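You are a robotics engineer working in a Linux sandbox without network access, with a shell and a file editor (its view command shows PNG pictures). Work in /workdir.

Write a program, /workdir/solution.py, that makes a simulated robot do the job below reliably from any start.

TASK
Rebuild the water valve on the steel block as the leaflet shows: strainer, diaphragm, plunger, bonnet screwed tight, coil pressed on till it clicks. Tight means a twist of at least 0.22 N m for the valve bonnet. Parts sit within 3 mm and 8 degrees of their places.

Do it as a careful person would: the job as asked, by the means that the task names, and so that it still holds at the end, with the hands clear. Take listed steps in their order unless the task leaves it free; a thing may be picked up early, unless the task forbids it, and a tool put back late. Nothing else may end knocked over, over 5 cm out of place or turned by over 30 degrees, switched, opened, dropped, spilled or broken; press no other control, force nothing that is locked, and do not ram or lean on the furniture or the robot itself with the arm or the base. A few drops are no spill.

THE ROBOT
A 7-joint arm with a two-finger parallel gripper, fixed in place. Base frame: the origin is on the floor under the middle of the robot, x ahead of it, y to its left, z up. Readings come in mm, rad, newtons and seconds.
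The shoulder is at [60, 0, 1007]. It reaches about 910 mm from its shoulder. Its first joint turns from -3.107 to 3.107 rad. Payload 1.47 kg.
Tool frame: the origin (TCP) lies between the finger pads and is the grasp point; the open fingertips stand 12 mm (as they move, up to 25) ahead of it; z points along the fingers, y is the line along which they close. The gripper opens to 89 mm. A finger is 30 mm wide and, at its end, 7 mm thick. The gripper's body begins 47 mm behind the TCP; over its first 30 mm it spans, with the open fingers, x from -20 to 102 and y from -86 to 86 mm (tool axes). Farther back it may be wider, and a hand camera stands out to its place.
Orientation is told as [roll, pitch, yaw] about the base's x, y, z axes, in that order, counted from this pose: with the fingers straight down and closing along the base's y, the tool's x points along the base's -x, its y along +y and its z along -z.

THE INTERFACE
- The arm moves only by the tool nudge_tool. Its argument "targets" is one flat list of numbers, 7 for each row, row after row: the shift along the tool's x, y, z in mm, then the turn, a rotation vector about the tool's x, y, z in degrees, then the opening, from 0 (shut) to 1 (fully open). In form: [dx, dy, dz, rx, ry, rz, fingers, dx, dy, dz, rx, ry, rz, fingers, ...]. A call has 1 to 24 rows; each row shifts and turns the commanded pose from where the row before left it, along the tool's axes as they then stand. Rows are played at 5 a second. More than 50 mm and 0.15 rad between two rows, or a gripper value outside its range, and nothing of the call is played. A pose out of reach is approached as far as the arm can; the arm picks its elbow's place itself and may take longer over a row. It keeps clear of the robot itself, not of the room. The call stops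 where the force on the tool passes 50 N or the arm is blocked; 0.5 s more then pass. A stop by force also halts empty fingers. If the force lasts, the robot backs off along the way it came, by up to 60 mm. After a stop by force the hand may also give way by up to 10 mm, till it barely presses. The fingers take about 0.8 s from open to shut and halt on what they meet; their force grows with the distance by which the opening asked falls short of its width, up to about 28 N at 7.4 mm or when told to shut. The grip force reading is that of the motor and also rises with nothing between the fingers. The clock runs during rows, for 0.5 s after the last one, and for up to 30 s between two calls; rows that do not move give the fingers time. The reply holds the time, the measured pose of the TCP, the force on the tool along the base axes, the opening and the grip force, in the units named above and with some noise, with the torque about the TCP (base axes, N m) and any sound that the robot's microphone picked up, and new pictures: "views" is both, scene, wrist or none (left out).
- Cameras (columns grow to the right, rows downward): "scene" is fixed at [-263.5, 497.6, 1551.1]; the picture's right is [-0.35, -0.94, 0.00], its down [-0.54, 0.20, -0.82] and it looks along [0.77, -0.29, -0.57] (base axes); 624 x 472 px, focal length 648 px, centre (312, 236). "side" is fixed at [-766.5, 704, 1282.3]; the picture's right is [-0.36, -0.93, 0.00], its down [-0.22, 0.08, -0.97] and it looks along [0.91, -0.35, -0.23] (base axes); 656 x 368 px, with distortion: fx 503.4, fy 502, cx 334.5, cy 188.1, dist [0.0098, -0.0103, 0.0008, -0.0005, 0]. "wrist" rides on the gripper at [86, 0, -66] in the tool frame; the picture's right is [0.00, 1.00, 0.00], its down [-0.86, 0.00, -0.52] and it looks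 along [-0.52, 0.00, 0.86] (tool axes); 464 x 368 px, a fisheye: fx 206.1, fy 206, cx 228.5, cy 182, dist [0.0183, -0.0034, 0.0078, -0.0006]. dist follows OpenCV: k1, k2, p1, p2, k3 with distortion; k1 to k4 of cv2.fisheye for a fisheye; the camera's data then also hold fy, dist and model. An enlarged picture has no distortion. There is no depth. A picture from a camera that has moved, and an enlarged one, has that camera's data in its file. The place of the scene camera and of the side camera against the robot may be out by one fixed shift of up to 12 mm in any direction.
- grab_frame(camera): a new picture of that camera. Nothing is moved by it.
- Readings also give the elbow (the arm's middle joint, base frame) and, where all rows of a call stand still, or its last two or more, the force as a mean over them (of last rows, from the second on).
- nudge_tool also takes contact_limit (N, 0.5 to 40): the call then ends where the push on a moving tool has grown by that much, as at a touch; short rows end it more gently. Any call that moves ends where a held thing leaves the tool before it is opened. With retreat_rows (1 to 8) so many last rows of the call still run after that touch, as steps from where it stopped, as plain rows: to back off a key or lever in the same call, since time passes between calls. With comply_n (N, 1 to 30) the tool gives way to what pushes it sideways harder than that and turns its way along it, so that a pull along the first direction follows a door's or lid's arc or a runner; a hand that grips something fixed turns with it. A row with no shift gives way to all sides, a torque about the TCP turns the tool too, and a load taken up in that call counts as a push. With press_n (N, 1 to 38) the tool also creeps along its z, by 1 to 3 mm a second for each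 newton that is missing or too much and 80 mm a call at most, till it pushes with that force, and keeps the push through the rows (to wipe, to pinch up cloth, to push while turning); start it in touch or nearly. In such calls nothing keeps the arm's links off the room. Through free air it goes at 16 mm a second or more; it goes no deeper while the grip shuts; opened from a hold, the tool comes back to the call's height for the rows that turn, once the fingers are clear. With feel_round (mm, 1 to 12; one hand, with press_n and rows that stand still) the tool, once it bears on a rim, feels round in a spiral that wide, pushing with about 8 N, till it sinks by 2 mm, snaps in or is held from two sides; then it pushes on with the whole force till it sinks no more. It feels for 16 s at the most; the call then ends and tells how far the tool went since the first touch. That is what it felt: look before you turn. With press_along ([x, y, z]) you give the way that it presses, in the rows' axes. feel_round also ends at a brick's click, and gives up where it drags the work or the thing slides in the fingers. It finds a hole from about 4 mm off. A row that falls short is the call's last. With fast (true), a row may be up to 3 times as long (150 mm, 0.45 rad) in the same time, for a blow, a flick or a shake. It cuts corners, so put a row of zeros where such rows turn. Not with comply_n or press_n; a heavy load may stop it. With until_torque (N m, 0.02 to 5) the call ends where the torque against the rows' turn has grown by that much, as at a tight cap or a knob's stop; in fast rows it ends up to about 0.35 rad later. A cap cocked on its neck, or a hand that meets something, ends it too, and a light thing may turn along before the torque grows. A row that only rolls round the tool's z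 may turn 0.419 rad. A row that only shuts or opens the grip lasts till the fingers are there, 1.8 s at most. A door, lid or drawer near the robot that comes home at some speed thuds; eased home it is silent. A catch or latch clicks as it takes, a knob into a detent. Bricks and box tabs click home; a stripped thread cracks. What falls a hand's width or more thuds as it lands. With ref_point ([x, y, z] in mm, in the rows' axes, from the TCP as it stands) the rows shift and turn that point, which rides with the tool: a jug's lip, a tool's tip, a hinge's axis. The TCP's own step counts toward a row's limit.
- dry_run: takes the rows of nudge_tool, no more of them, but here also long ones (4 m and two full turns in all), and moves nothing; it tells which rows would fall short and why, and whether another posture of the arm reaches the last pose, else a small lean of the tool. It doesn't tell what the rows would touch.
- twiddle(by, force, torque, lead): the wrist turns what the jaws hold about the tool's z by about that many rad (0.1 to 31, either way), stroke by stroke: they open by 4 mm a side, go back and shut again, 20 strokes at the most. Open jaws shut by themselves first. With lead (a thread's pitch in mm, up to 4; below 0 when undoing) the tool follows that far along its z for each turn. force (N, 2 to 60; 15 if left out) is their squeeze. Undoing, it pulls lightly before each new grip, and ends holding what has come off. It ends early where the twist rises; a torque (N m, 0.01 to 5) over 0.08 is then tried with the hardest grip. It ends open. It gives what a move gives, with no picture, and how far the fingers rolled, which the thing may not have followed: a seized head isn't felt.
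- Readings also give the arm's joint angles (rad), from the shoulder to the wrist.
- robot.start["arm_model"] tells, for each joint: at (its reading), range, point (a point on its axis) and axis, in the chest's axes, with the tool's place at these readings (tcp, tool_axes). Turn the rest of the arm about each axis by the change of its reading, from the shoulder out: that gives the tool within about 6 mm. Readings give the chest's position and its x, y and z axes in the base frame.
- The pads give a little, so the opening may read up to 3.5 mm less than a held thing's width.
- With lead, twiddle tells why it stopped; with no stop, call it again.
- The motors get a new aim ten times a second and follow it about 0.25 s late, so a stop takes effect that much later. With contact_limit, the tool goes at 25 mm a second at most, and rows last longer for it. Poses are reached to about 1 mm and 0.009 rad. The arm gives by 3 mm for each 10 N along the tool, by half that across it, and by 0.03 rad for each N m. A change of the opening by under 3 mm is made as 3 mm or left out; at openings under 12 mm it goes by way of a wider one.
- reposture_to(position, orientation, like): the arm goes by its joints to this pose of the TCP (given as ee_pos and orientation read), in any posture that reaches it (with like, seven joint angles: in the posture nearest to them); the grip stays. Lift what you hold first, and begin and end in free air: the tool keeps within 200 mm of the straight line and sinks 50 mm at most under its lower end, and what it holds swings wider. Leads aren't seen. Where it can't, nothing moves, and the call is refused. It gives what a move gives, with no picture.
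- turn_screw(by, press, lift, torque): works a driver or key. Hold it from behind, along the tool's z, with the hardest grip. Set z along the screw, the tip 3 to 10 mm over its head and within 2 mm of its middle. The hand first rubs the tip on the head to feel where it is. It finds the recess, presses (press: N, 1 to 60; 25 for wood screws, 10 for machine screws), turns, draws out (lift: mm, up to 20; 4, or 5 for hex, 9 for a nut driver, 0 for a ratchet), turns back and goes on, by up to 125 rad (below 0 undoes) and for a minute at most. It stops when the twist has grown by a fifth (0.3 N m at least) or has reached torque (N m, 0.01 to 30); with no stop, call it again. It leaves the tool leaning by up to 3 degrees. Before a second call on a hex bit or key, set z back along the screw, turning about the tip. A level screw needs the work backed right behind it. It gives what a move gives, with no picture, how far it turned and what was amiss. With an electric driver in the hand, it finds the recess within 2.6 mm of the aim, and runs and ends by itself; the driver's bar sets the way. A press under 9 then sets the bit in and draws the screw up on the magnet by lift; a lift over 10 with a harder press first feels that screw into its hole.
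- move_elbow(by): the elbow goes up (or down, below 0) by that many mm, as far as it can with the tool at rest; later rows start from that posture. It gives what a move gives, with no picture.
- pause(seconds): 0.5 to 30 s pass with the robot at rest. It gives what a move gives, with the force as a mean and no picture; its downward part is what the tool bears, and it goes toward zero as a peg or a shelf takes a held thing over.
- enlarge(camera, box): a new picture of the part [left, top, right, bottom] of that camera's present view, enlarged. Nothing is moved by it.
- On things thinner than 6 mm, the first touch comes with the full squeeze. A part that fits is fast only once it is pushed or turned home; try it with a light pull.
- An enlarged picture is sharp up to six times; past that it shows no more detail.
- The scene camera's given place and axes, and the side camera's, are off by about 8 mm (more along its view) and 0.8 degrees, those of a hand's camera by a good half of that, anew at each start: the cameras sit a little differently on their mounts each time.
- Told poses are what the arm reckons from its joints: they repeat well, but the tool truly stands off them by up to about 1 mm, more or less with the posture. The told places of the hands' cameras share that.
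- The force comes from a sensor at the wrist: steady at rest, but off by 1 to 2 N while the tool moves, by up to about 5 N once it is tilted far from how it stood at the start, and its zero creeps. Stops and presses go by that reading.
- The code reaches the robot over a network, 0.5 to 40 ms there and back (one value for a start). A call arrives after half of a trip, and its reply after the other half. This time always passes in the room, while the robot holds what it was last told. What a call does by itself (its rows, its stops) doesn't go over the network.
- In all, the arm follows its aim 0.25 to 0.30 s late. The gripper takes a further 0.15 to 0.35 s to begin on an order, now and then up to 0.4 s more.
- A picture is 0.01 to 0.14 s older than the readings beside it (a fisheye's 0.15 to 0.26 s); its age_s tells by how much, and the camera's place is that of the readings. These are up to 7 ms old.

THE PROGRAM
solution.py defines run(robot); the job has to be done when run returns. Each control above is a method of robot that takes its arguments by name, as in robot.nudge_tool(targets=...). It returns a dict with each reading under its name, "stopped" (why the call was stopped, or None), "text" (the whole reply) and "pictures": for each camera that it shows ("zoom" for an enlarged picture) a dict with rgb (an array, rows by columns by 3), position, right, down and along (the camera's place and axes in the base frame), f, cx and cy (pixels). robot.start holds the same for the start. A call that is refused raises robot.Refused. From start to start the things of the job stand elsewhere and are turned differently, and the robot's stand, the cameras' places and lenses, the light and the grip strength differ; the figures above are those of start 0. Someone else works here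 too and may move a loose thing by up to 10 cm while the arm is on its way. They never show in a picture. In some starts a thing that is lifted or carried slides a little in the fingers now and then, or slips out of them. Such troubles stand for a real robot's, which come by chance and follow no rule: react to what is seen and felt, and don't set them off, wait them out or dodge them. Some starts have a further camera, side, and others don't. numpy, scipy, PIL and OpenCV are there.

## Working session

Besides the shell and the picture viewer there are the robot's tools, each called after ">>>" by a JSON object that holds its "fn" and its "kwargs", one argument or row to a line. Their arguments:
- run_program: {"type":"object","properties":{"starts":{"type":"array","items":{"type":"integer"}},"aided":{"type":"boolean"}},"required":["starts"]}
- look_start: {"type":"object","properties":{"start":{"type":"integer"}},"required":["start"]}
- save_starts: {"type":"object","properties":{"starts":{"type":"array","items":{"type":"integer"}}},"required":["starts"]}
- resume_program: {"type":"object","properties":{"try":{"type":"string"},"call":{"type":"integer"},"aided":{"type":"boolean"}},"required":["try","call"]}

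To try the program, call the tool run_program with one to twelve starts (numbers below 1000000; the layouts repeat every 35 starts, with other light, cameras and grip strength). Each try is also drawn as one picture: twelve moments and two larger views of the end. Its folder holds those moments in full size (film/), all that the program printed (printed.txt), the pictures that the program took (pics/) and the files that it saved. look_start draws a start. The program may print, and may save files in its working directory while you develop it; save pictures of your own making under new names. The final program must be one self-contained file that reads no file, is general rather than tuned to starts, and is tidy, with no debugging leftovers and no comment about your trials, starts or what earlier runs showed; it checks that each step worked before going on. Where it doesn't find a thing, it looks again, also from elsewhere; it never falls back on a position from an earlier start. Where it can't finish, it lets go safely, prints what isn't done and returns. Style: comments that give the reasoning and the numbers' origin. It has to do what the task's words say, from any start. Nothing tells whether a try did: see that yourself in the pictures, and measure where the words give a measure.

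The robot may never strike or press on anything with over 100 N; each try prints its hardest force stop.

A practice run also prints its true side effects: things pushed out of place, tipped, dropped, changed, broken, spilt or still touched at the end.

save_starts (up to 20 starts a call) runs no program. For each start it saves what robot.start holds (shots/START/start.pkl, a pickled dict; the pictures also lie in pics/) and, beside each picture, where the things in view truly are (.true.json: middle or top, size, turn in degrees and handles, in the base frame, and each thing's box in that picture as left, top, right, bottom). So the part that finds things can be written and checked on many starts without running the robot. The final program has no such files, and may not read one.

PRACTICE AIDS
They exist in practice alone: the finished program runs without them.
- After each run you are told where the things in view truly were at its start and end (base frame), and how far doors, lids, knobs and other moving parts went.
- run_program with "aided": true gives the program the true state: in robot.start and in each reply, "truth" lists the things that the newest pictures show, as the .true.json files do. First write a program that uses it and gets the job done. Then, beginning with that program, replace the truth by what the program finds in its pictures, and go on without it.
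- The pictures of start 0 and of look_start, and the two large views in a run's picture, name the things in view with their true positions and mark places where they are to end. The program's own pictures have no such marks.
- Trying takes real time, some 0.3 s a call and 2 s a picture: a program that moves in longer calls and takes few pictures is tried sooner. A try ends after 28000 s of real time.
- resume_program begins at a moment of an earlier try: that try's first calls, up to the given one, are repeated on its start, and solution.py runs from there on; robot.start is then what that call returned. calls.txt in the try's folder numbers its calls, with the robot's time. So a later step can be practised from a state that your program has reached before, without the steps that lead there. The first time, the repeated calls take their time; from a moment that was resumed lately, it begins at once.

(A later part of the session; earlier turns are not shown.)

```bash
cd /workdir; cat src/7_*.py
```

```text
# ---------------------------------------------------------------- handling

LEANS = np.array([0, 9, -9, 16, -16, 24, -24]) * DEG  # of the hand against a part's axis, to gain reach
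STEEPEST = 62 * DEG  # a hand tilted further over the table would touch it with the box on its back
HOVER = 7.0  # between a carried part and what it is to meet


def grip_width(part, in_hand):
    """How far apart the pads stand in a grip from above: further than usual on the ends of a tab."""
    return max(part.grip[0], np.ptp(carry(in_hand, part.skin[part.skin[:, 2] > part.grip[1]])[:, 1]))


def top_grip(part, spin, lean):
    """The tool's pose in the part's frame. Leaning lowers one end of the pads, so they hold higher up."""
    _, height, ahead = part.grip
    axes = turn(z=spin) @ pose_of((0, 0, 0), FINGERS_DOWN) @ turn(y=lean)
    return shift(z=height + 12 * np.tan(abs(lean))) @ axes @ shift(-ahead, 0, -fingertip(grip_width(part, inv(axes))))


def stand_off(part, in_hand):
    """How far the hand draws back from a grip to have the part 12 mm past its fingertips, in full view."""
    return fingertip(0) + 12 - carry(in_hand, part.skin)[:, 2].min()


def last_stretch(pose):
    """Poses along the last 30 mm of the way into a grip."""
    return [pose @ shift(z=-back) for back in (0, 15, 30)]


def tip_edges(opening):
    """Points on the two pads' ends, counted from the fingertips' middle."""
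    return np.array([(x, side * (opening / 2 + y), 0) for x in (-15, -5, 5, 15) for side in (-1, 1) for y in (0, 7)])


def on_pads(points):
    """How far each point lies inside the pads' edges. The points are counted from the fingertips' middle."""
    return np.minimum(PAD_HALF - np.abs(points[:, 0]), -points[:, 2])


def square_hold(points):
    """How the pads would meet these points: how far inside their edges, about which y, and how far apart.

    The first is 0 unless they touch at places that face each other within 14 degrees, well inside their friction.
    """
    points = points[on_pads(points) > -1]
    if len(points) < 8:
        return 0, 0, 0
    y = points[:, 1]
    left, right = points[y < y.min() + 0.4], points[y > y.max() - 0.4]
    facing = norm((left.mean(0) - right.mean(0))[::2]) < 0.25 * np.ptp(y) and np.ptp(y) > 3.5
    return facing * min(on_pads(left).max(), on_pads(right).max()), midway(y), np.ptp(y)


def stands(part):
    return tilt_of(part.pose) < 35 * DEG


def grip_spins(part):
    """The ways to hold a part from above, each with its drawback: a round part any way, the coil clear of its terminal.

    A hand can lean only along its pads. Where that gains no reach, the tab is held by its ends and not its flats.
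    """
    if part.repeat == np.pi:
        return zip(circle(4), (0, 20, 0.5, 20))
    if part.repeat:
        return zip(np.radians([-90, -70, -110, 90, 70, 110]), np.arange(6) / 2)
    return zip(circle(18), np.zeros(18))


class Hands(Finder):
    """Takes parts up and puts them down."""

    def approach(self, part, pose):
        """Goes to the stand-off of a grip, looking on the way. Returns the part's pose as seen from there."""
        arm, near, known = self.arm, self.standing_off(part, pose), [(other, other.pose) for other in self.loose()]
        middle, views, poses = part.middle(), [], []
        # Things may have been moved meanwhile. So the first look is from high up, the camera over the part.
        for stop in near @ shift(-70, 0, -50), near:
            if not self.travel(stop):
                if stop is near:
                    raise Upset(f"there is no clear way to the {part.name}")
                continue
            views.append(self.close_up(part, part.pose))
            found, share = self.measure(part, part.pose, views[-1])
            poses.append(found)
            if share < SEEN - 0.07:
                part.mirages.append(middle)
                self.lost_at, part.pose = middle, None
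                raise Upset(f"the {part.name} is not where it was")
            if stop is not near:
                self.review(arm.zoom(middle, 120), middle)
                for other, before in known:  # one that was not found again is at least kept clear of
                    other.pose = before if other.pose is None or other is part else other.pose
        if len(views) == 2:
            self.check_stance(part, views, poses)
        return poses[-1]

    def take(self, part, pose, width, opening):
        """Grips the part with the tool at this pose, corrected by a last look from just above."""
        arm = self.arm
        arm.set_opening(opening)
        found = self.approach(part, pose)
        # The fingers follow the part's axis, and its turn about it only where they hold it by its key.
        change = wrap(heading(found[:3, 2]) - heading(part.pose[:3, 2])) if is_lying(found) else 0.0
        if part.repeat and not is_lying(found):
            change = wrap(heading(found[:3, 0]) - heading(part.pose[:3, 0]), part.repeat)
        pose = shift(*part.middle(found)[:2]) @ turn(z=change) @ shift(*-part.middle()[:2]) @ pose
        part.pose = found
        if abs(change) > 20 * DEG or self.clearance(last_stretch(pose), opening, part).min() < 0.3:
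            raise Upset(f"the {part.name} or its neighbour has moved")
        above = pose @ shift(z=-0.8 * norm(pose[:3, 3] - arm.aim[:3, 3]))
        if arm.feel(arm.corrected(above), arm.corrected(pose), force=5, step=3):
            if norm(arm.tool[:3, 3] - pose[:3, 3]) > 2.5:
                raise Upset(f"the fingers met something beside the {part.name}")
            arm.move([shift(z=1) @ arm.aim])  # that was the ground, a little higher than it looked
        self.shut_on(part, width)
        in_hand = inv(arm.tool) @ found
        # The pads have squared it up and centred it.
        axis, middle = in_hand[:3, 2], part.middle(in_hand)
        squaring = turn(*np.cross(axis, (0, -axis[1], 0)) * (abs(axis[1]) < 0.3))
        in_hand = shift(*middle) @ squaring @ shift(*-middle) @ in_hand
        points = carry(shift(z=-fingertip(width)) @ in_hand, part.skin)
        in_hand = shift(y=-midway(points[on_pads(points) > -2, 1])) @ in_hand
        if part.soft:  # it flattens along the tool's y, so its own y is taken to lie that way
            in_hand = in_hand @ turn(z=heading(in_hand[1, :2]) - np.pi / 2)
            part.squeeze = arm.width / width
        self.held, self.in_hand, self.as_gripped = part, in_hand, in_hand
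        self.held_width, self.taken_from, arm.dropped = arm.width, part.middle(), False
        self.lift()

    def shut_on(self, part, width):
        """The full grip: in a lighter one, a part that touches a rim swings round unfelt."""
        self.arm.set_opening(0)
        # The pads' give hides up to 3.5 mm of the width. A coil caught by its terminal may roll on to its wall.
        least = 0.35 * width if part.soft else min(width, part.grip[0]) - 4.5
        if not max(least, EMPTY) < self.arm.width < width + 2:
            part.mirages.append(part.middle())
            raise Upset(f"the fingers did not get the {part.name}")

    def opening_for(self, part, pose, width):
        """Up to 9 mm of room a side, less where a neighbour is nearer than that."""
        way = last_stretch(pose)
        return max((width + 2 * room for room in (9, 6, 4)),
                   key=lambda opening: min(self.clearance(way, opening, part).min(), (opening - width) / 2 + 3))

    def standing_off(self, part, pose):
        return pose @ shift(z=-stand_off(part, inv(pose) @ part.pose))

    def lift(self):
        """Straight up till the held part is clear of the ground, or of the valve if it was in it."""
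        arm, part = self.arm, self.held
        base = carry(arm.tool @ self.in_hand, part.skin)[:, 2].min()
        middle = part.middle(arm.tool @ self.in_hand)
        in_valve = any(norm(middle[:2] - port[:2, 3]) < 25 for port in self.ports())
        rise = self.table + part.mouth + HOVER - base if in_valve else self.table + BOARD_RIM + 12 - base
        if rise > 0:
            arm.move(between(arm.aim, shift(z=rise) @ arm.aim, 8))

    def let_go(self, room=6.0):
        """Opens the fingers by so much a side and draws them back past the part."""
        arm, part = self.arm, self.held
        part.pose, width = arm.tool @ self.in_hand, arm.width / part.squeeze
        self.held, part.squeeze = None, 1.0
        arm.set_opening(width + 2 * room + 1)
        arm.back_off(stand_off(part, self.in_hand))

    def let_go_by_feel(self):
        """For a hold that is not known: straight down on to whatever lies below."""
        arm, part = self.arm, self.held
        if arm.width > EMPTY:
            arm.feel(shift(z=self.table + 20 - arm.aim[2, 3]) @ arm.aim, force=4)
        self.held, self.lost_at, part.pose, part.squeeze = None, arm.tool[:3, 3], None, 1.0

    def placings(self, part, in_hand, planned=False):
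        """The spins of the part at its seat for which the hand is in reach and clear, least roll first."""
        home, rise = self.body.pose @ part.seat, shift(z=part.mouth + HOVER - part.seat[2, 3])
        spins = np.arange(0, 2 * np.pi - 0.01, part.repeat or 20 * DEG)
        poses = [(spin, home @ turn(z=spin) @ inv(in_hand)) for spin in spins]
        for spin, pose in sorted(poses, key=lambda entry: norm(rotvec(inv(self.arm.aim) @ entry[1]))):
            gaps = self.clearance([pose, rise @ pose], grip_width(part, in_hand) + 13, part)
            stops = rise @ pose, pose, pose @ shift(z=-min(stand_off(part, in_hand), 30))
            if gaps[0] > 0.5 and gaps[1] > 5 and all(self.reachable(stop, planned) for stop in stops):
                yield spin

    def usable(self, part, grips, planned=False):
        """Those of the grips, each a (tool pose, width), that are clear and in reach."""
        for pose, width in grips:
            if self.clearance(last_stretch(pose), width + 8, part).min() > 0.8 and self.reachable(pose, planned):
                yield pose, width

    def grab(self, part, grips):
        """Takes the part by the first of the grips that the hand can get to. Returns whether there was one."""
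        for pose, width in self.usable(part, grips):
            opening = self.opening_for(part, pose, width)
            if self.route(self.standing_off(part, pose), opening):
                self.take(part, pose, width, opening)
                return True
        return False

    def top_grips(self, part):
        """The grips of an upright part: the roomiest, least leaning and nearest first."""
        upright = shift(*part.pose[:3, 3]) @ turn(z=heading(part.pose[:3, 0]))
        upright, options = part.pose if tilt_of(part.pose) > 4 * DEG else upright, []
        for lean, (spin, drawback) in product(LEANS, grip_spins(part)):
            grip = top_grip(part, spin, lean)
            pose, width = upright @ grip, grip_width(part, inv(grip))
            gap = self.clearance(last_stretch(pose), width + 10, part).min()
            detour = 0 if part.repeat else 0.3 * norm(rotvec(inv(self.arm.aim) @ pose))
            if gap > 1:
                options.append((min(gap, 8) - abs(lean) / DEG / 3 - drawback - detour, pose, width))
        return [(pose, width) for _, pose, width in sorted(options, key=lambda entry: -entry[0])]

    def fits(self, part, grip):
        """Whether the part can be brought into its seat with the tool at this pose in the part's frame."""
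        return any(True for _ in self.placings(part, inv(grip), planned=True))

    def fitting_grips(self, part):
        for pose, width in self.top_grips(part):
            if self.reachable(pose) and self.fits(part, inv(part.pose) @ pose):
                yield pose, width

    def side_grips(self, part):
        """The grips from which a toppled part can be set upright, or an upside-down one on its side.

        The fingers close across the axis, and lean over the part's top end: what they lean now,
        they need not tilt later. The camera is on that side, so that tilting takes it up, not down.
        """
        tip, ground = tilt_of(part.pose), self.ground(part.middle())
        bearings, goal = ([heading(part.pose[:3, 2])], 0) if is_lying(part.pose) else (circle(8), part.tips[0] * DEG)
        skin, options = carry(part.pose, part.skin), []
        for (narrowest, low, high), bearing, lean in product(part.waists, bearings, np.arange(0, 45, 5) * DEG):
            left = max(0, tip - lean - STEEPEST)  # the lean with which it would be set down
            if left > goal + part.rights:
                continue
            waist = carry(part.pose, np.linspace(low, high, 20)[:, None] * UP)
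            axes = turn(z=bearing) @ turn(y=lean) @ turn(z=np.pi) @ pose_of((0, 0, 0), FINGERS_DOWN)
            # A terminal that sticks out to the side is gripped too.
            across = (skin - waist[0])[(low <= part.skin[:, 2]) & (part.skin[:, 2] <= high)] @ axes[:3, 1]
            width = np.ptp(across)
            fingers = np.vstack([box.surface(3.0) for box in finger_boxes(width + 3)[::5]])
            upright = turn(z=bearing) @ turn(y=left - tip) @ turn(z=-bearing)
            base = carry(upright, skin)[:, 2].min()
            # It is better to let go of a part that is near its rest, sits low and is held by its round wall.
            drawback = abs(left - goal) / DEG / 3 + (carry(upright, part.middle())[2] - base + width - narrowest) / 2
            for along in range(-24, 25, 2):
                pose = shift(*waist.mean(0)) @ axes @ shift(along, midway(across), 10 - fingertip(width))
                pose = pose @ shift(z=min(0, carry(pose, fingers)[:, 2].min() - ground - 1.5) / np.cos(lean))
                x, _, z = carry(inv(pose), waist).T
                held = np.mean((np.abs(x) < PAD_HALF - 1) & (z < fingertip(width) - 1.5)) * (high - low)
                spare = carry(upright @ pose, fingers)[:, 2].min() - base
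                if held > 2.5 and spare > 1.5 and part.distance(carry(pose, fingers)).min() > 1:
                    options.append((min(held, 16) + min(spare, 4) - drawback, pose, width))
        return [(pose, width) for _, pose, width in sorted(options, key=lambda entry: -entry[0])]

    def any_grips(self, part):
        """Grips that are only good for moving a part: all in which the pads meet it squarely, the best first."""
        skin = carry(part.pose, np.vstack([solid.surface(1.5) for solid in part.solids]))
        spins = heading(part.pose[:3, 2]) + circle(4) if is_lying(part.pose) else heading(part.pose[:3, 0]) + circle(8)
        tilts = [(0, lean) for lean in (0, 12, -12, 24, -24, 40, -40)] + [(10, 0), (-10, 0)]
        reach, options = part.size // 4 * 4, []
        for spin, tilt in product(spins, tilts):
            frame = tool_pose(part.middle(), spin) @ turn(*np.radians(tilt))
            points = carry(inv(frame), skin)
            for along, depth in product(np.arange(-reach - 8, reach + 9, 4), np.arange(-reach, reach, 2)):
                bite, centre, width = square_hold(points - (along, 0, depth))
                if bite > 2:
                    tips = frame @ shift(along, centre, depth)
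                    gap = self.distance(carry(tips, tip_edges(width + 8)), part).min()
                    # Room counts as much as a firm hold; then come an upright hand, a central hold and a narrow one.
                    worth = min(bite, 6) + min(gap, 4) - np.abs(tilt) @ (0.4, 0.1) - abs(along) / 8 - width / 15
                    if gap > 0.8:
                        options.append((worth, tips @ shift(z=-fingertip(width)), width))
        for _, pose, width in sorted(options, key=lambda entry: -entry[0]):
            if part.distance(carry(pose, hand_skin(width + 4))).min() > 1:
                yield pose, width

    def fetch(self, part):
        """Ends with the part in the fingers, ready for its seat. It is stood up and given room as needed."""
        if not any(self.fits(part, top_grip(part, spin, lean)) for lean in LEANS for spin, _ in grip_spins(part)):
            raise Upset(f"the seat of the {part.name} is out of reach")
        for _ in range(5):
            if stands(part):
                if self.grab(part, self.fitting_grips(part)):
                    return
                self.make_room(part)
            elif self.grab(part, self.side_grips(part)):
                self.see_in_hand()
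                self.put_down(self.upright_holds(), self.free_spots(self.taken_from))
            else:
                self.make_room(part)
            self.survey(part)
        raise Upset(f"the {part.name} does not come to stand where it can be taken")

    def make_room(self, part):
        """Moves a cramped part to an open place as it is, or else a neighbour that hems it in."""
        gaps = {other: norm(other.middle() - part.middle()) for other in self.loose() if other.pose is not None}
        for other in sorted(gaps, key=gaps.get):
            if gaps[other] < 90 and self.grab(other, self.any_grips(other)):
                self.see_in_hand()
                return self.put_down([pose_of((0, 0, 0), self.arm.aim[:3, :3])], self.free_spots())
        raise Upset(f"there is no room to take the {part.name}")

    def free_spots(self, first=None):
        """The most open places on the board, after the one given unless that is at the valve."""
        spots = [first] if first is not None and self.body.distance(first) > 15 else []
        floor = grid(70, 10)
        floor = carry(self.board.pose, floor[np.abs(floor[:, 1]) < 40] + (BOARD_FLOOR + 10) * UP)
        room = [thing.distance(floor) for thing in self.things(self.held, self.board)]
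        room = np.min(room + [self.board.solids[-1].distance(carry(inv(self.board.pose), floor))], axis=0)
        for spot in floor[np.argsort(-np.minimum(room, 45) + 0.1 * norm(floor - floor.mean(0), axis=1))]:
            if len(spots) < 8 and all(norm((spot - other)[:2]) > 25 for other in spots):
                spots.append(spot)
        return spots

    def upright_holds(self):
        """Attitudes of the hand that hold the part as upright as it can tilt, and then less so."""
        # The tilt that would right it. The other way, the camera allows 30 degrees only.
        slant = max(wrap(np.arctan2(self.in_hand[0, 2], -self.in_hand[2, 2]) - 1) + 1, -30 * DEG)
        limits = STEEPEST, STEEPEST - 5 * DEG, STEEPEST - 12 * DEG, 0
        return [pose_of((0, 0, 0), FINGERS_DOWN) @ turn(y=np.clip(slant, -most, most)) for most in limits]

    def settled(self, part, pose):
        """How the part comes to rest if it is let go at this pose on the ground."""
        if tilt_of(pose) > 2 * part.rights:
            return pose
        middle, rocking = part.middle(pose), turn(*unit(np.cross(pose[:3, 2], UP)) * tilt_of(pose))
        return shift(*middle[:2], self.ground(middle)) @ part.resting(rocking @ pose)

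    def handy(self, pose):
        """Whether the held part, let go with the tool at this pose, could be taken on towards its seat."""
        part = self.held
        part.pose = self.settled(part, pose @ self.in_hand)
        grips = self.fitting_grips(part) if stands(part) else self.side_grips(part)
        return any(self.usable(part, grips, planned=True))

    def set_downs(self, attitude, spots):
        """The tool poses that set the held part on the ground with room to let go: roomy and near ones first."""
        arm, part, options = self.arm, self.held, []
        opening = arm.width / part.squeeze + 13
        for (rank, spot), yaw in product(enumerate(spots), circle(12)):
            resting = shift(*spot[:2], self.ground(spot)) @ part.resting(turn(z=yaw) @ attitude @ self.in_hand)
            way = [resting @ inv(self.in_hand) @ shift(z=-back) for back in (0, 30, 60)]
            swept = np.vstack([carry(resting, part.skin)] + [carry(pose, hand_skin(opening)) for pose in way])
            if self.distance(swept + 10 * UP).min() > 6 and self.clearance(way[:1], opening)[0] > 0.8:
                if all(self.reachable(pose) for pose in way[::2]):
                    room = min([25] + [other.distance(swept).min() for other in self.screens(part)])
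                    options.append((norm(rotvec(inv(arm.aim) @ way[0])) + 0.3 * rank - room / 6, way[0]))
        return [pose for _, pose in sorted(options, key=lambda entry: entry[0])]

    def put_down(self, attitudes, spots):
        """Sets the held part down and lets go, with the first attitude that has room, turned any way."""
        arm, part = self.arm, self.held
        for attitude in attitudes:
            poses = self.set_downs(attitude, spots)
            for pose in chain(filter(self.handy, poses[:40]), poses):
                if self.travel(shift(z=20) @ pose):
                    arm.feel(*[arm.corrected(shift(z=z) @ pose) for z in (6, -4)], force=3, step=1.5)
                    self.let_go()
                    self.lost_at, part.pose = part.middle(), self.settled(part, part.pose)
                    return
        raise Upset(f"there is no room to put the {part.name} down")
```

```bash
cd /workdir; cat src/8_*.py
```

```text
# ---------------------------------------------------------------- the job

TIGHT_AT, PITCH = 43.7, 2.4  # the bonnet's base over the table when it is home, and its thread
TWIST = 0.26  # N m: the 0.22 asked and a margin for the sensor's noise; the pads slip at about twice this
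RIBS = 20
CREEP = 0.033  # rad a row near home; four of these make a brisk row, of the 0.15 allowed
CLICKED_AT = 66.5  # the coil's base once its clip has taken
# How far a tab or terminal may be turned, of the task's 8 degrees. Later steps and measuring each add about 1.
TURN_AT_FIRST, TURN_AT_LAST = 4 * DEG, 7 * DEG
ATTEMPTS = 10


class Job(Hands):
    block_yaw = None  # before the screwing, which can drag the block round: it lies loose on the table

    def insert(self, part):
        """Lowers the held part into its seat, by sight and then by feel, and lets go."""
        arm = self.arm
        rise = part.mouth + HOVER - part.seat[2, 3]

        def pose_at(height, spin):
            return self.body.pose @ part.seat @ shift(z=height) @ turn(z=spin) @ inv(self.in_hand)

        def off_seat():
            return inv(self.body.pose @ part.seat) @ arm.tool @ self.in_hand

        def line_up():
            for spin in self.placings(part, self.in_hand):
                if self.travel(pose_at(rise, spin)):
                    return spin
            raise Upset(f"there is no clear way to the valve with the {part.name}")

        self.see_in_hand()
        spin = line_up()
        # The seats forgive about 1 mm. A part that catches although it seems in line is tried a little
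        # to each side: first along the tool's x, in which the camera is least sure.
        for offset in (0, 0), (0, 0), (1.3, 0), (-1.3, 0), (0, 1.1), (0, -1.1):
            for _ in range(3):
                self.see_in_hand()
                self.track_body()
                off = off_seat()
                if norm(off[:2, 3]) < 3 and tilt_of(off) < 2 * DEG and off[2, 3] > rise - HOVER + 3:
                    break
                spin = line_up()
            if self.clearance([pose_at(0, spin)], arm.width)[0] < 0:
                raise Upset(f"the {part.name} has slid too far in the fingers")
            aside = shift(*arm.tool[:2, :2] @ offset)
            arm.feel(*[aside @ arm.corrected(pose_at(height, spin)) for height in (rise - HOVER + 2, -3)], force=4)
            if off_seat()[2, 3] < (part.rim - part.seat[2, 3]) / 2:
                return self.let_go()
            self.lift()
        raise Upset(f"the {part.name} does not go in")

    def install(self, part):
        """Fetches a part, puts it in and makes sure that it is there."""
        if part in self.fitted:
            return
        if not (self.near_valve(part) and self.seated(part, part.seat, TURN_AT_FIRST)):
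            if part.pose is None or not self.near_valve(part):
                self.survey(part)
            self.fetch(part)
            self.arm.heard = ""
            self.insert(part)
            if not self.seated(part, part.seat, TURN_AT_FIRST):
                raise Upset(f"the {part.name} does not sit right")
        self.fitted.append(part)
        self.lost_at = None

    def near_valve(self, part):
        place = self.lost_at if part.pose is None else part.middle()
        return place is not None and norm((place - (self.body.pose @ part.seat)[:3, 3])[:2]) < 25

    def over_chamber(self, height):
        """A point on the bonnet's axis with the base's axes, which stay put if the block is dragged round."""
        return shift(*carry(self.body.pose, np.array([CHAMBER_X, 0, height])))

    def arc(self, bonnet):
        """The longest run of grips round the bonnet, clockwise, that are in reach and clear all the way down."""
        best, opening = [], bonnet.grip[0] + 14
        outward = heading(bonnet.pose[:3, 3] - self.arm.joints.shoulder)
        for lean in LEANS:
            grips = []
            for roll in np.arange(-2.6, 2.61, 4 * CREEP):
                grip = top_grip(bonnet, outward - np.pi - roll, lean)
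                ends = [self.over_chamber(height) @ grip for height in (TIGHT_AT, bonnet.seat[2, 3] + 14)]
                clear = self.clearance(ends, opening, bonnet).min() > 4
                grips = grips + [grip] if clear and all(self.reachable(pose) for pose in ends) else []
                best = grips if len(grips) > len(best) else best
            if len(best) > 15:
                break
        if len(best) < 6:
            raise Upset("there is no room to turn the bonnet")
        return best

    def read_bonnet(self, bonnet):
        """The bonnet's height in the body's frame, and the turn of its ribs within their spacing."""
        self.track_body()
        view = self.arm.zoom(bonnet.middle(), bonnet.size + 6)
        axis = self.body.pose @ shift(CHAMBER_X)
        guesses = [axis @ shift(z=bonnet.pose[2, 3] - self.table + dz) for dz in (0, -1.5, 1.5)]
        tries = [fit([view], bonnet, guess, [.15, .15, 2, .004, .004, 0], 1.5) for guess in guesses]
        pose, share = max(tries, key=lambda entry: entry[1])
        if share < SEEN:
            if bonnet.pose[2, 3] > self.table + bonnet.seat[2, 3] - 1:  # the thread has not taken: put it on anew
                self.fitted.remove(bonnet)
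            raise Upset("the bonnet does not sit square on the valve")
        bonnet.pose = pose
        angles = heading(carry(inv(axis), view.eye)) + np.linspace(-1, 1, 120) * 2 * np.pi / RIBS * 2
        wall = np.array([np.c_[23 * np.cos(angles), 23 * np.sin(angles), z + 0 * angles] for z in range(5, 16, 2)])
        pixels = view.project(carry(bonnet.pose, wall)).astype(np.float32)
        shade = cv2.remap(view.rgb.mean(2).astype(np.float32), pixels, None, cv2.INTER_LINEAR).mean(0)
        ribs = np.angle(np.sum(np.gradient(shade) * np.hanning(len(shade)) * np.exp(1j * RIBS * angles))) / RIBS
        return bonnet.pose[2, 3] - self.table, ribs

    def turn_till_resisted(self, poses, zero):
        """Returns whether the twist rose on the way. A call counts the rise from its own start, so it starts slack."""
        for first in range(0, len(poses), 24):
            if self.arm.torque[2] - zero > 0.1 or self.arm.play(poses[first:first + 24], until_torque=0.2):
                return True
        return False

    def bears_twist(self, poses, zero):
        """Winds the wrist on pose by pose. Returns whether the twist stood above TWIST at three rests running.

        The block slides at little more than that, so it is watched while the twist is up.
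        """
        arm, twists, first = self.arm, [], heading(self.body.pose[:3, 0])
        for count, pose in enumerate(poses):
            arm.play([pose])
            twists.append(arm.torque[2] - zero)
            if count % 3 == 2 and max(twists[-3:]) > TWIST / 2:
                self.track_body()
                if abs(wrap(heading(self.body.pose[:3, 0]) - first)) > 3 * DEG:
                    break
        return any(min(twists[i - 3:i]) > TWIST for i in range(3, len(twists) + 1))

    def stroke(self, bonnet, grips, height):
        """Grips, turns, opens and winds back. Returns whether the bonnet bore the twist from the very start."""
        arm, width, zero = self.arm, bonnet.grip[0], self.arm.torque[2]

        def pose_at(angle, z):
            return arm.corrected(self.over_chamber(z) @ turn(z=-angle) @ grips[0])

        angles = CREEP * np.arange(4 * len(grips) - 3)
        heights = height - PITCH * angles / (2 * np.pi)
        # Till the thread has taken, it is pressed on lightly: 1 mm of the arm's give is 2 to 3 N.
        press = 1.0 if height > bonnet.seat[2, 3] - 1 else 0.0
        poses = [pose_at(angle, z - press) for angle, z in zip(angles, heights)]
        self.shut_on(bonnet, width)
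        # It resists over its last 0.7 mm, and the height is good to 0.6 mm. Above both, the rows are brisk.
        rows = [pose for i, pose in enumerate(poses) if i % 4 == 0 or heights[i] < TIGHT_AT + 1.3]
        resisted = self.turn_till_resisted(rows[1:], zero)
        met = arm.got_to(poses)
        # The twist that the pads pass on rises and falls every 30 degrees as they slide round the bonnet.
        # So the wrist winds on by 45, which takes in a peak wherever it began.
        bore_it = resisted and self.bears_twist(poses[met + 1:][:24], zero)
        done = arm.got_to(poses)
        arm.set_opening(width + 14)
        bonnet.pose = shift(z=heights[done] - height) @ bonnet.pose
        arm.move([pose_at(angle, heights[done]) for angle in [*angles[done:0:-4], 0]])
        return bore_it and angles[met] < 20 * DEG

    def screw_down(self, bonnet):
        """Turns the bonnet home stroke by stroke.

        Over its last quarter turn it sticks and slips, so one stop proves little. It counts as tight
        once it is down and has borne the twist in three grips running while its ribs stayed put.
        """
        self.install(bonnet)
        arm, grips = self.arm, self.arc(bonnet)
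        arm.set_opening(bonnet.grip[0] + 14)
        grip = self.over_chamber(bonnet.pose[2, 3] - self.table) @ grips[0]
        if not self.travel(self.drawn_in(self.standing_off(bonnet, grip))):
            raise Upset("there is no clear way to the bonnet")
        height, _ = self.read_bonnet(bonnet)
        if arm.feel(*[arm.corrected(self.over_chamber(height + z) @ grips[0]) for z in (14, 0)], force=5, step=3):
            raise Upset("the fingers met something beside the bonnet")
        arm.move([arm.aim])
        (height, ribs), stood = self.read_bonnet(bonnet), 0
        if self.block_yaw is None:
            self.block_yaw = heading(self.body.pose[:3, 0])
        for _ in range(40):
            bore_it = self.stroke(bonnet, grips, height)
            before, (height, ribs) = ribs, self.read_bonnet(bonnet)
            # The ribs are good to 2 degrees. Within one rib's spacing, they tell how far it went.
            stood = stood + 1 if bore_it and abs(wrap(ribs - before, 2 * np.pi / RIBS)) < 4 * DEG else 0
            # If the block keeps giving way first, further grips would turn only the block.
            dragged = abs(wrap(heading(self.body.pose[:3, 0]) - self.block_yaw))
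            if height < TIGHT_AT + 1.5 and (stood >= 3 or bore_it and dragged > 15 * DEG):
                return arm.back_off(stand_off(bonnet, inv(grips[0])))
            if dragged > 22 * DEG:  # one more stroke could take it past the task's 30
                raise GiveUp("the block turns before the bonnet is tight")
        raise Upset("the bonnet does not come tight")

    def clicked(self):
        """Whether the clip was heard since the last part was put on."""
        return "snap" in self.arm.heard or "click" in self.arm.heard

    def press_home(self, coil):
        """Presses on the coil's top, a fingertip each side of the bonnet's tube, till its clip takes.

        The grip alone would slide at 16 N, and the clip needs about 20.
        """
        self.install(coil)
        if self.clicked():
            return
        arm, opening = self.arm, 18.5
        arm.set_opening(opening)
        top = self.body.pose @ coil.seat @ shift(z=coil.height)
        # Leaning, the fingertips bear with their lower edge, so that edge goes over the middle.
        poses = [top @ turn(z=spin) @ pose_of((0, 0, 0), FINGERS_DOWN) @ turn(y=lean)
                 @ shift(PAD_HALF * np.sign(lean), 0, -fingertip(opening)) for lean in LEANS for spin in circle(12)]
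        poses.sort(key=lambda pose: 10 * tilt_of(pose @ turn(y=np.pi)) + norm(rotvec(inv(arm.aim) @ pose)))
        pose = next((p for p in poses if self.reachable(p) and self.travel(shift(z=14) @ p)), None)
        if pose is None:
            raise Upset("there is no clear way to the top of the coil")
        before = self.body.pose
        self.track_body()
        pose = arm.corrected(self.body.pose @ inv(before) @ pose)
        touched = arm.feel(shift(z=8) @ pose, shift(z=-6) @ pose, force=4)
        if not touched or arm.tool[2, 3] > pose[2, 3] + 2.5:
            raise Upset("the fingers did not land on the coil")
        landed = arm.aim
        for force in 26, 36:  # each push counts from a slack arm; arm and fingers give by under 1 mm a newton
            arm.feel(shift(z=-0.9 * force) @ landed, force=force, step=1)
            arm.move(between(arm.aim, shift(z=3) @ landed, 8))
            if self.clicked():
                return arm.move(between(arm.aim, shift(z=25) @ pose, 8))
        self.fitted.remove(coil)  # how it sits is looked at again before another push
        raise Upset("the coil has not clicked")

    def check_result(self):
        """A last look at the two parts that still show."""
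        strainer, coil = self.parts[0], self.parts[-1]
        self.install(strainer)
        if not self.seated(strainer, strainer.seat, TURN_AT_LAST):
            self.fitted.remove(strainer)
            raise Upset("the strainer does not sit right")
        known = coil.pose
        if not self.seated(coil, shift(CHAMBER_X, 0, CLICKED_AT), TURN_AT_LAST):
            coil.pose = known
            raise Upset("the coil does not sit right")

    def stand_clear(self):
        self.arm.set_opening(self.arm.width + 14)
        self.arm.back_off(50)
        self.arm.raise_elbow()

    def recover(self):
        """Ends with the hand empty and clear, and with the valve's place known."""
        if self.held:
            self.arm.play([self.arm.aim] * 6)  # fingers that have lost their hold need time to shut
            if not self.holding():
                self.let_go_by_feel()
        if self.held:
            self.lift()
        else:
            self.stand_clear()
        if self.valve_lost:
            self.refind_body()
        if self.held:
            with suppress(Upset):  # unseen, it still goes down by feel
                self.see_in_hand()
            self.put_down(self.upright_holds(), self.free_spots(self.taken_from))
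        self.unwind()

    def rebuild(self):
        bonnet, coil = self.parts[3:]
        self.to_do = [("find the valve and the parts", self.get_bearings)]
        self.to_do += [(f"fit the {part.name}", partial(self.install, part)) for part in self.parts[:4]]
        self.to_do += [("screw the bonnet tight", partial(self.screw_down, bonnet)),
                       ("fit the coil", partial(self.install, coil)),
                       ("press the coil home", partial(self.press_home, coil)),
                       ("check the result", self.check_result),
                       ("take the hand away", self.stand_clear)]
        while self.to_do:
            name, step = self.to_do[0]
            for attempt in range(ATTEMPTS):
                try:
                    if attempt:
                        self.recover()
                    step()
                    break
                except GiveUp:
                    raise
                except Exception as trouble:  # an upset, a refused call or a fit with no solution: look afresh
                    print(f"{name}: {trouble}")
            else:
                raise GiveUp(f"{ATTEMPTS} attempts to {name} failed")
            self.to_do.pop(0)

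    def let_go_safely(self):
        """Sets down what is held, if need be on whatever lies below, and stands clear."""
        self.valve_lost = False
        with suppress(Exception):
            return self.recover()
        with suppress(Exception):
            if self.held:
                self.let_go_by_feel()
            self.stand_clear()


def run(robot):
    job = Job(robot)
    try:
        job.rebuild()
        print("The valve is rebuilt.")
    except GiveUp as reason:
        job.let_go_safely()
        print(f"Stopped: {reason}. Not done: {', '.join(name for name, _ in job.to_do)}.")
```

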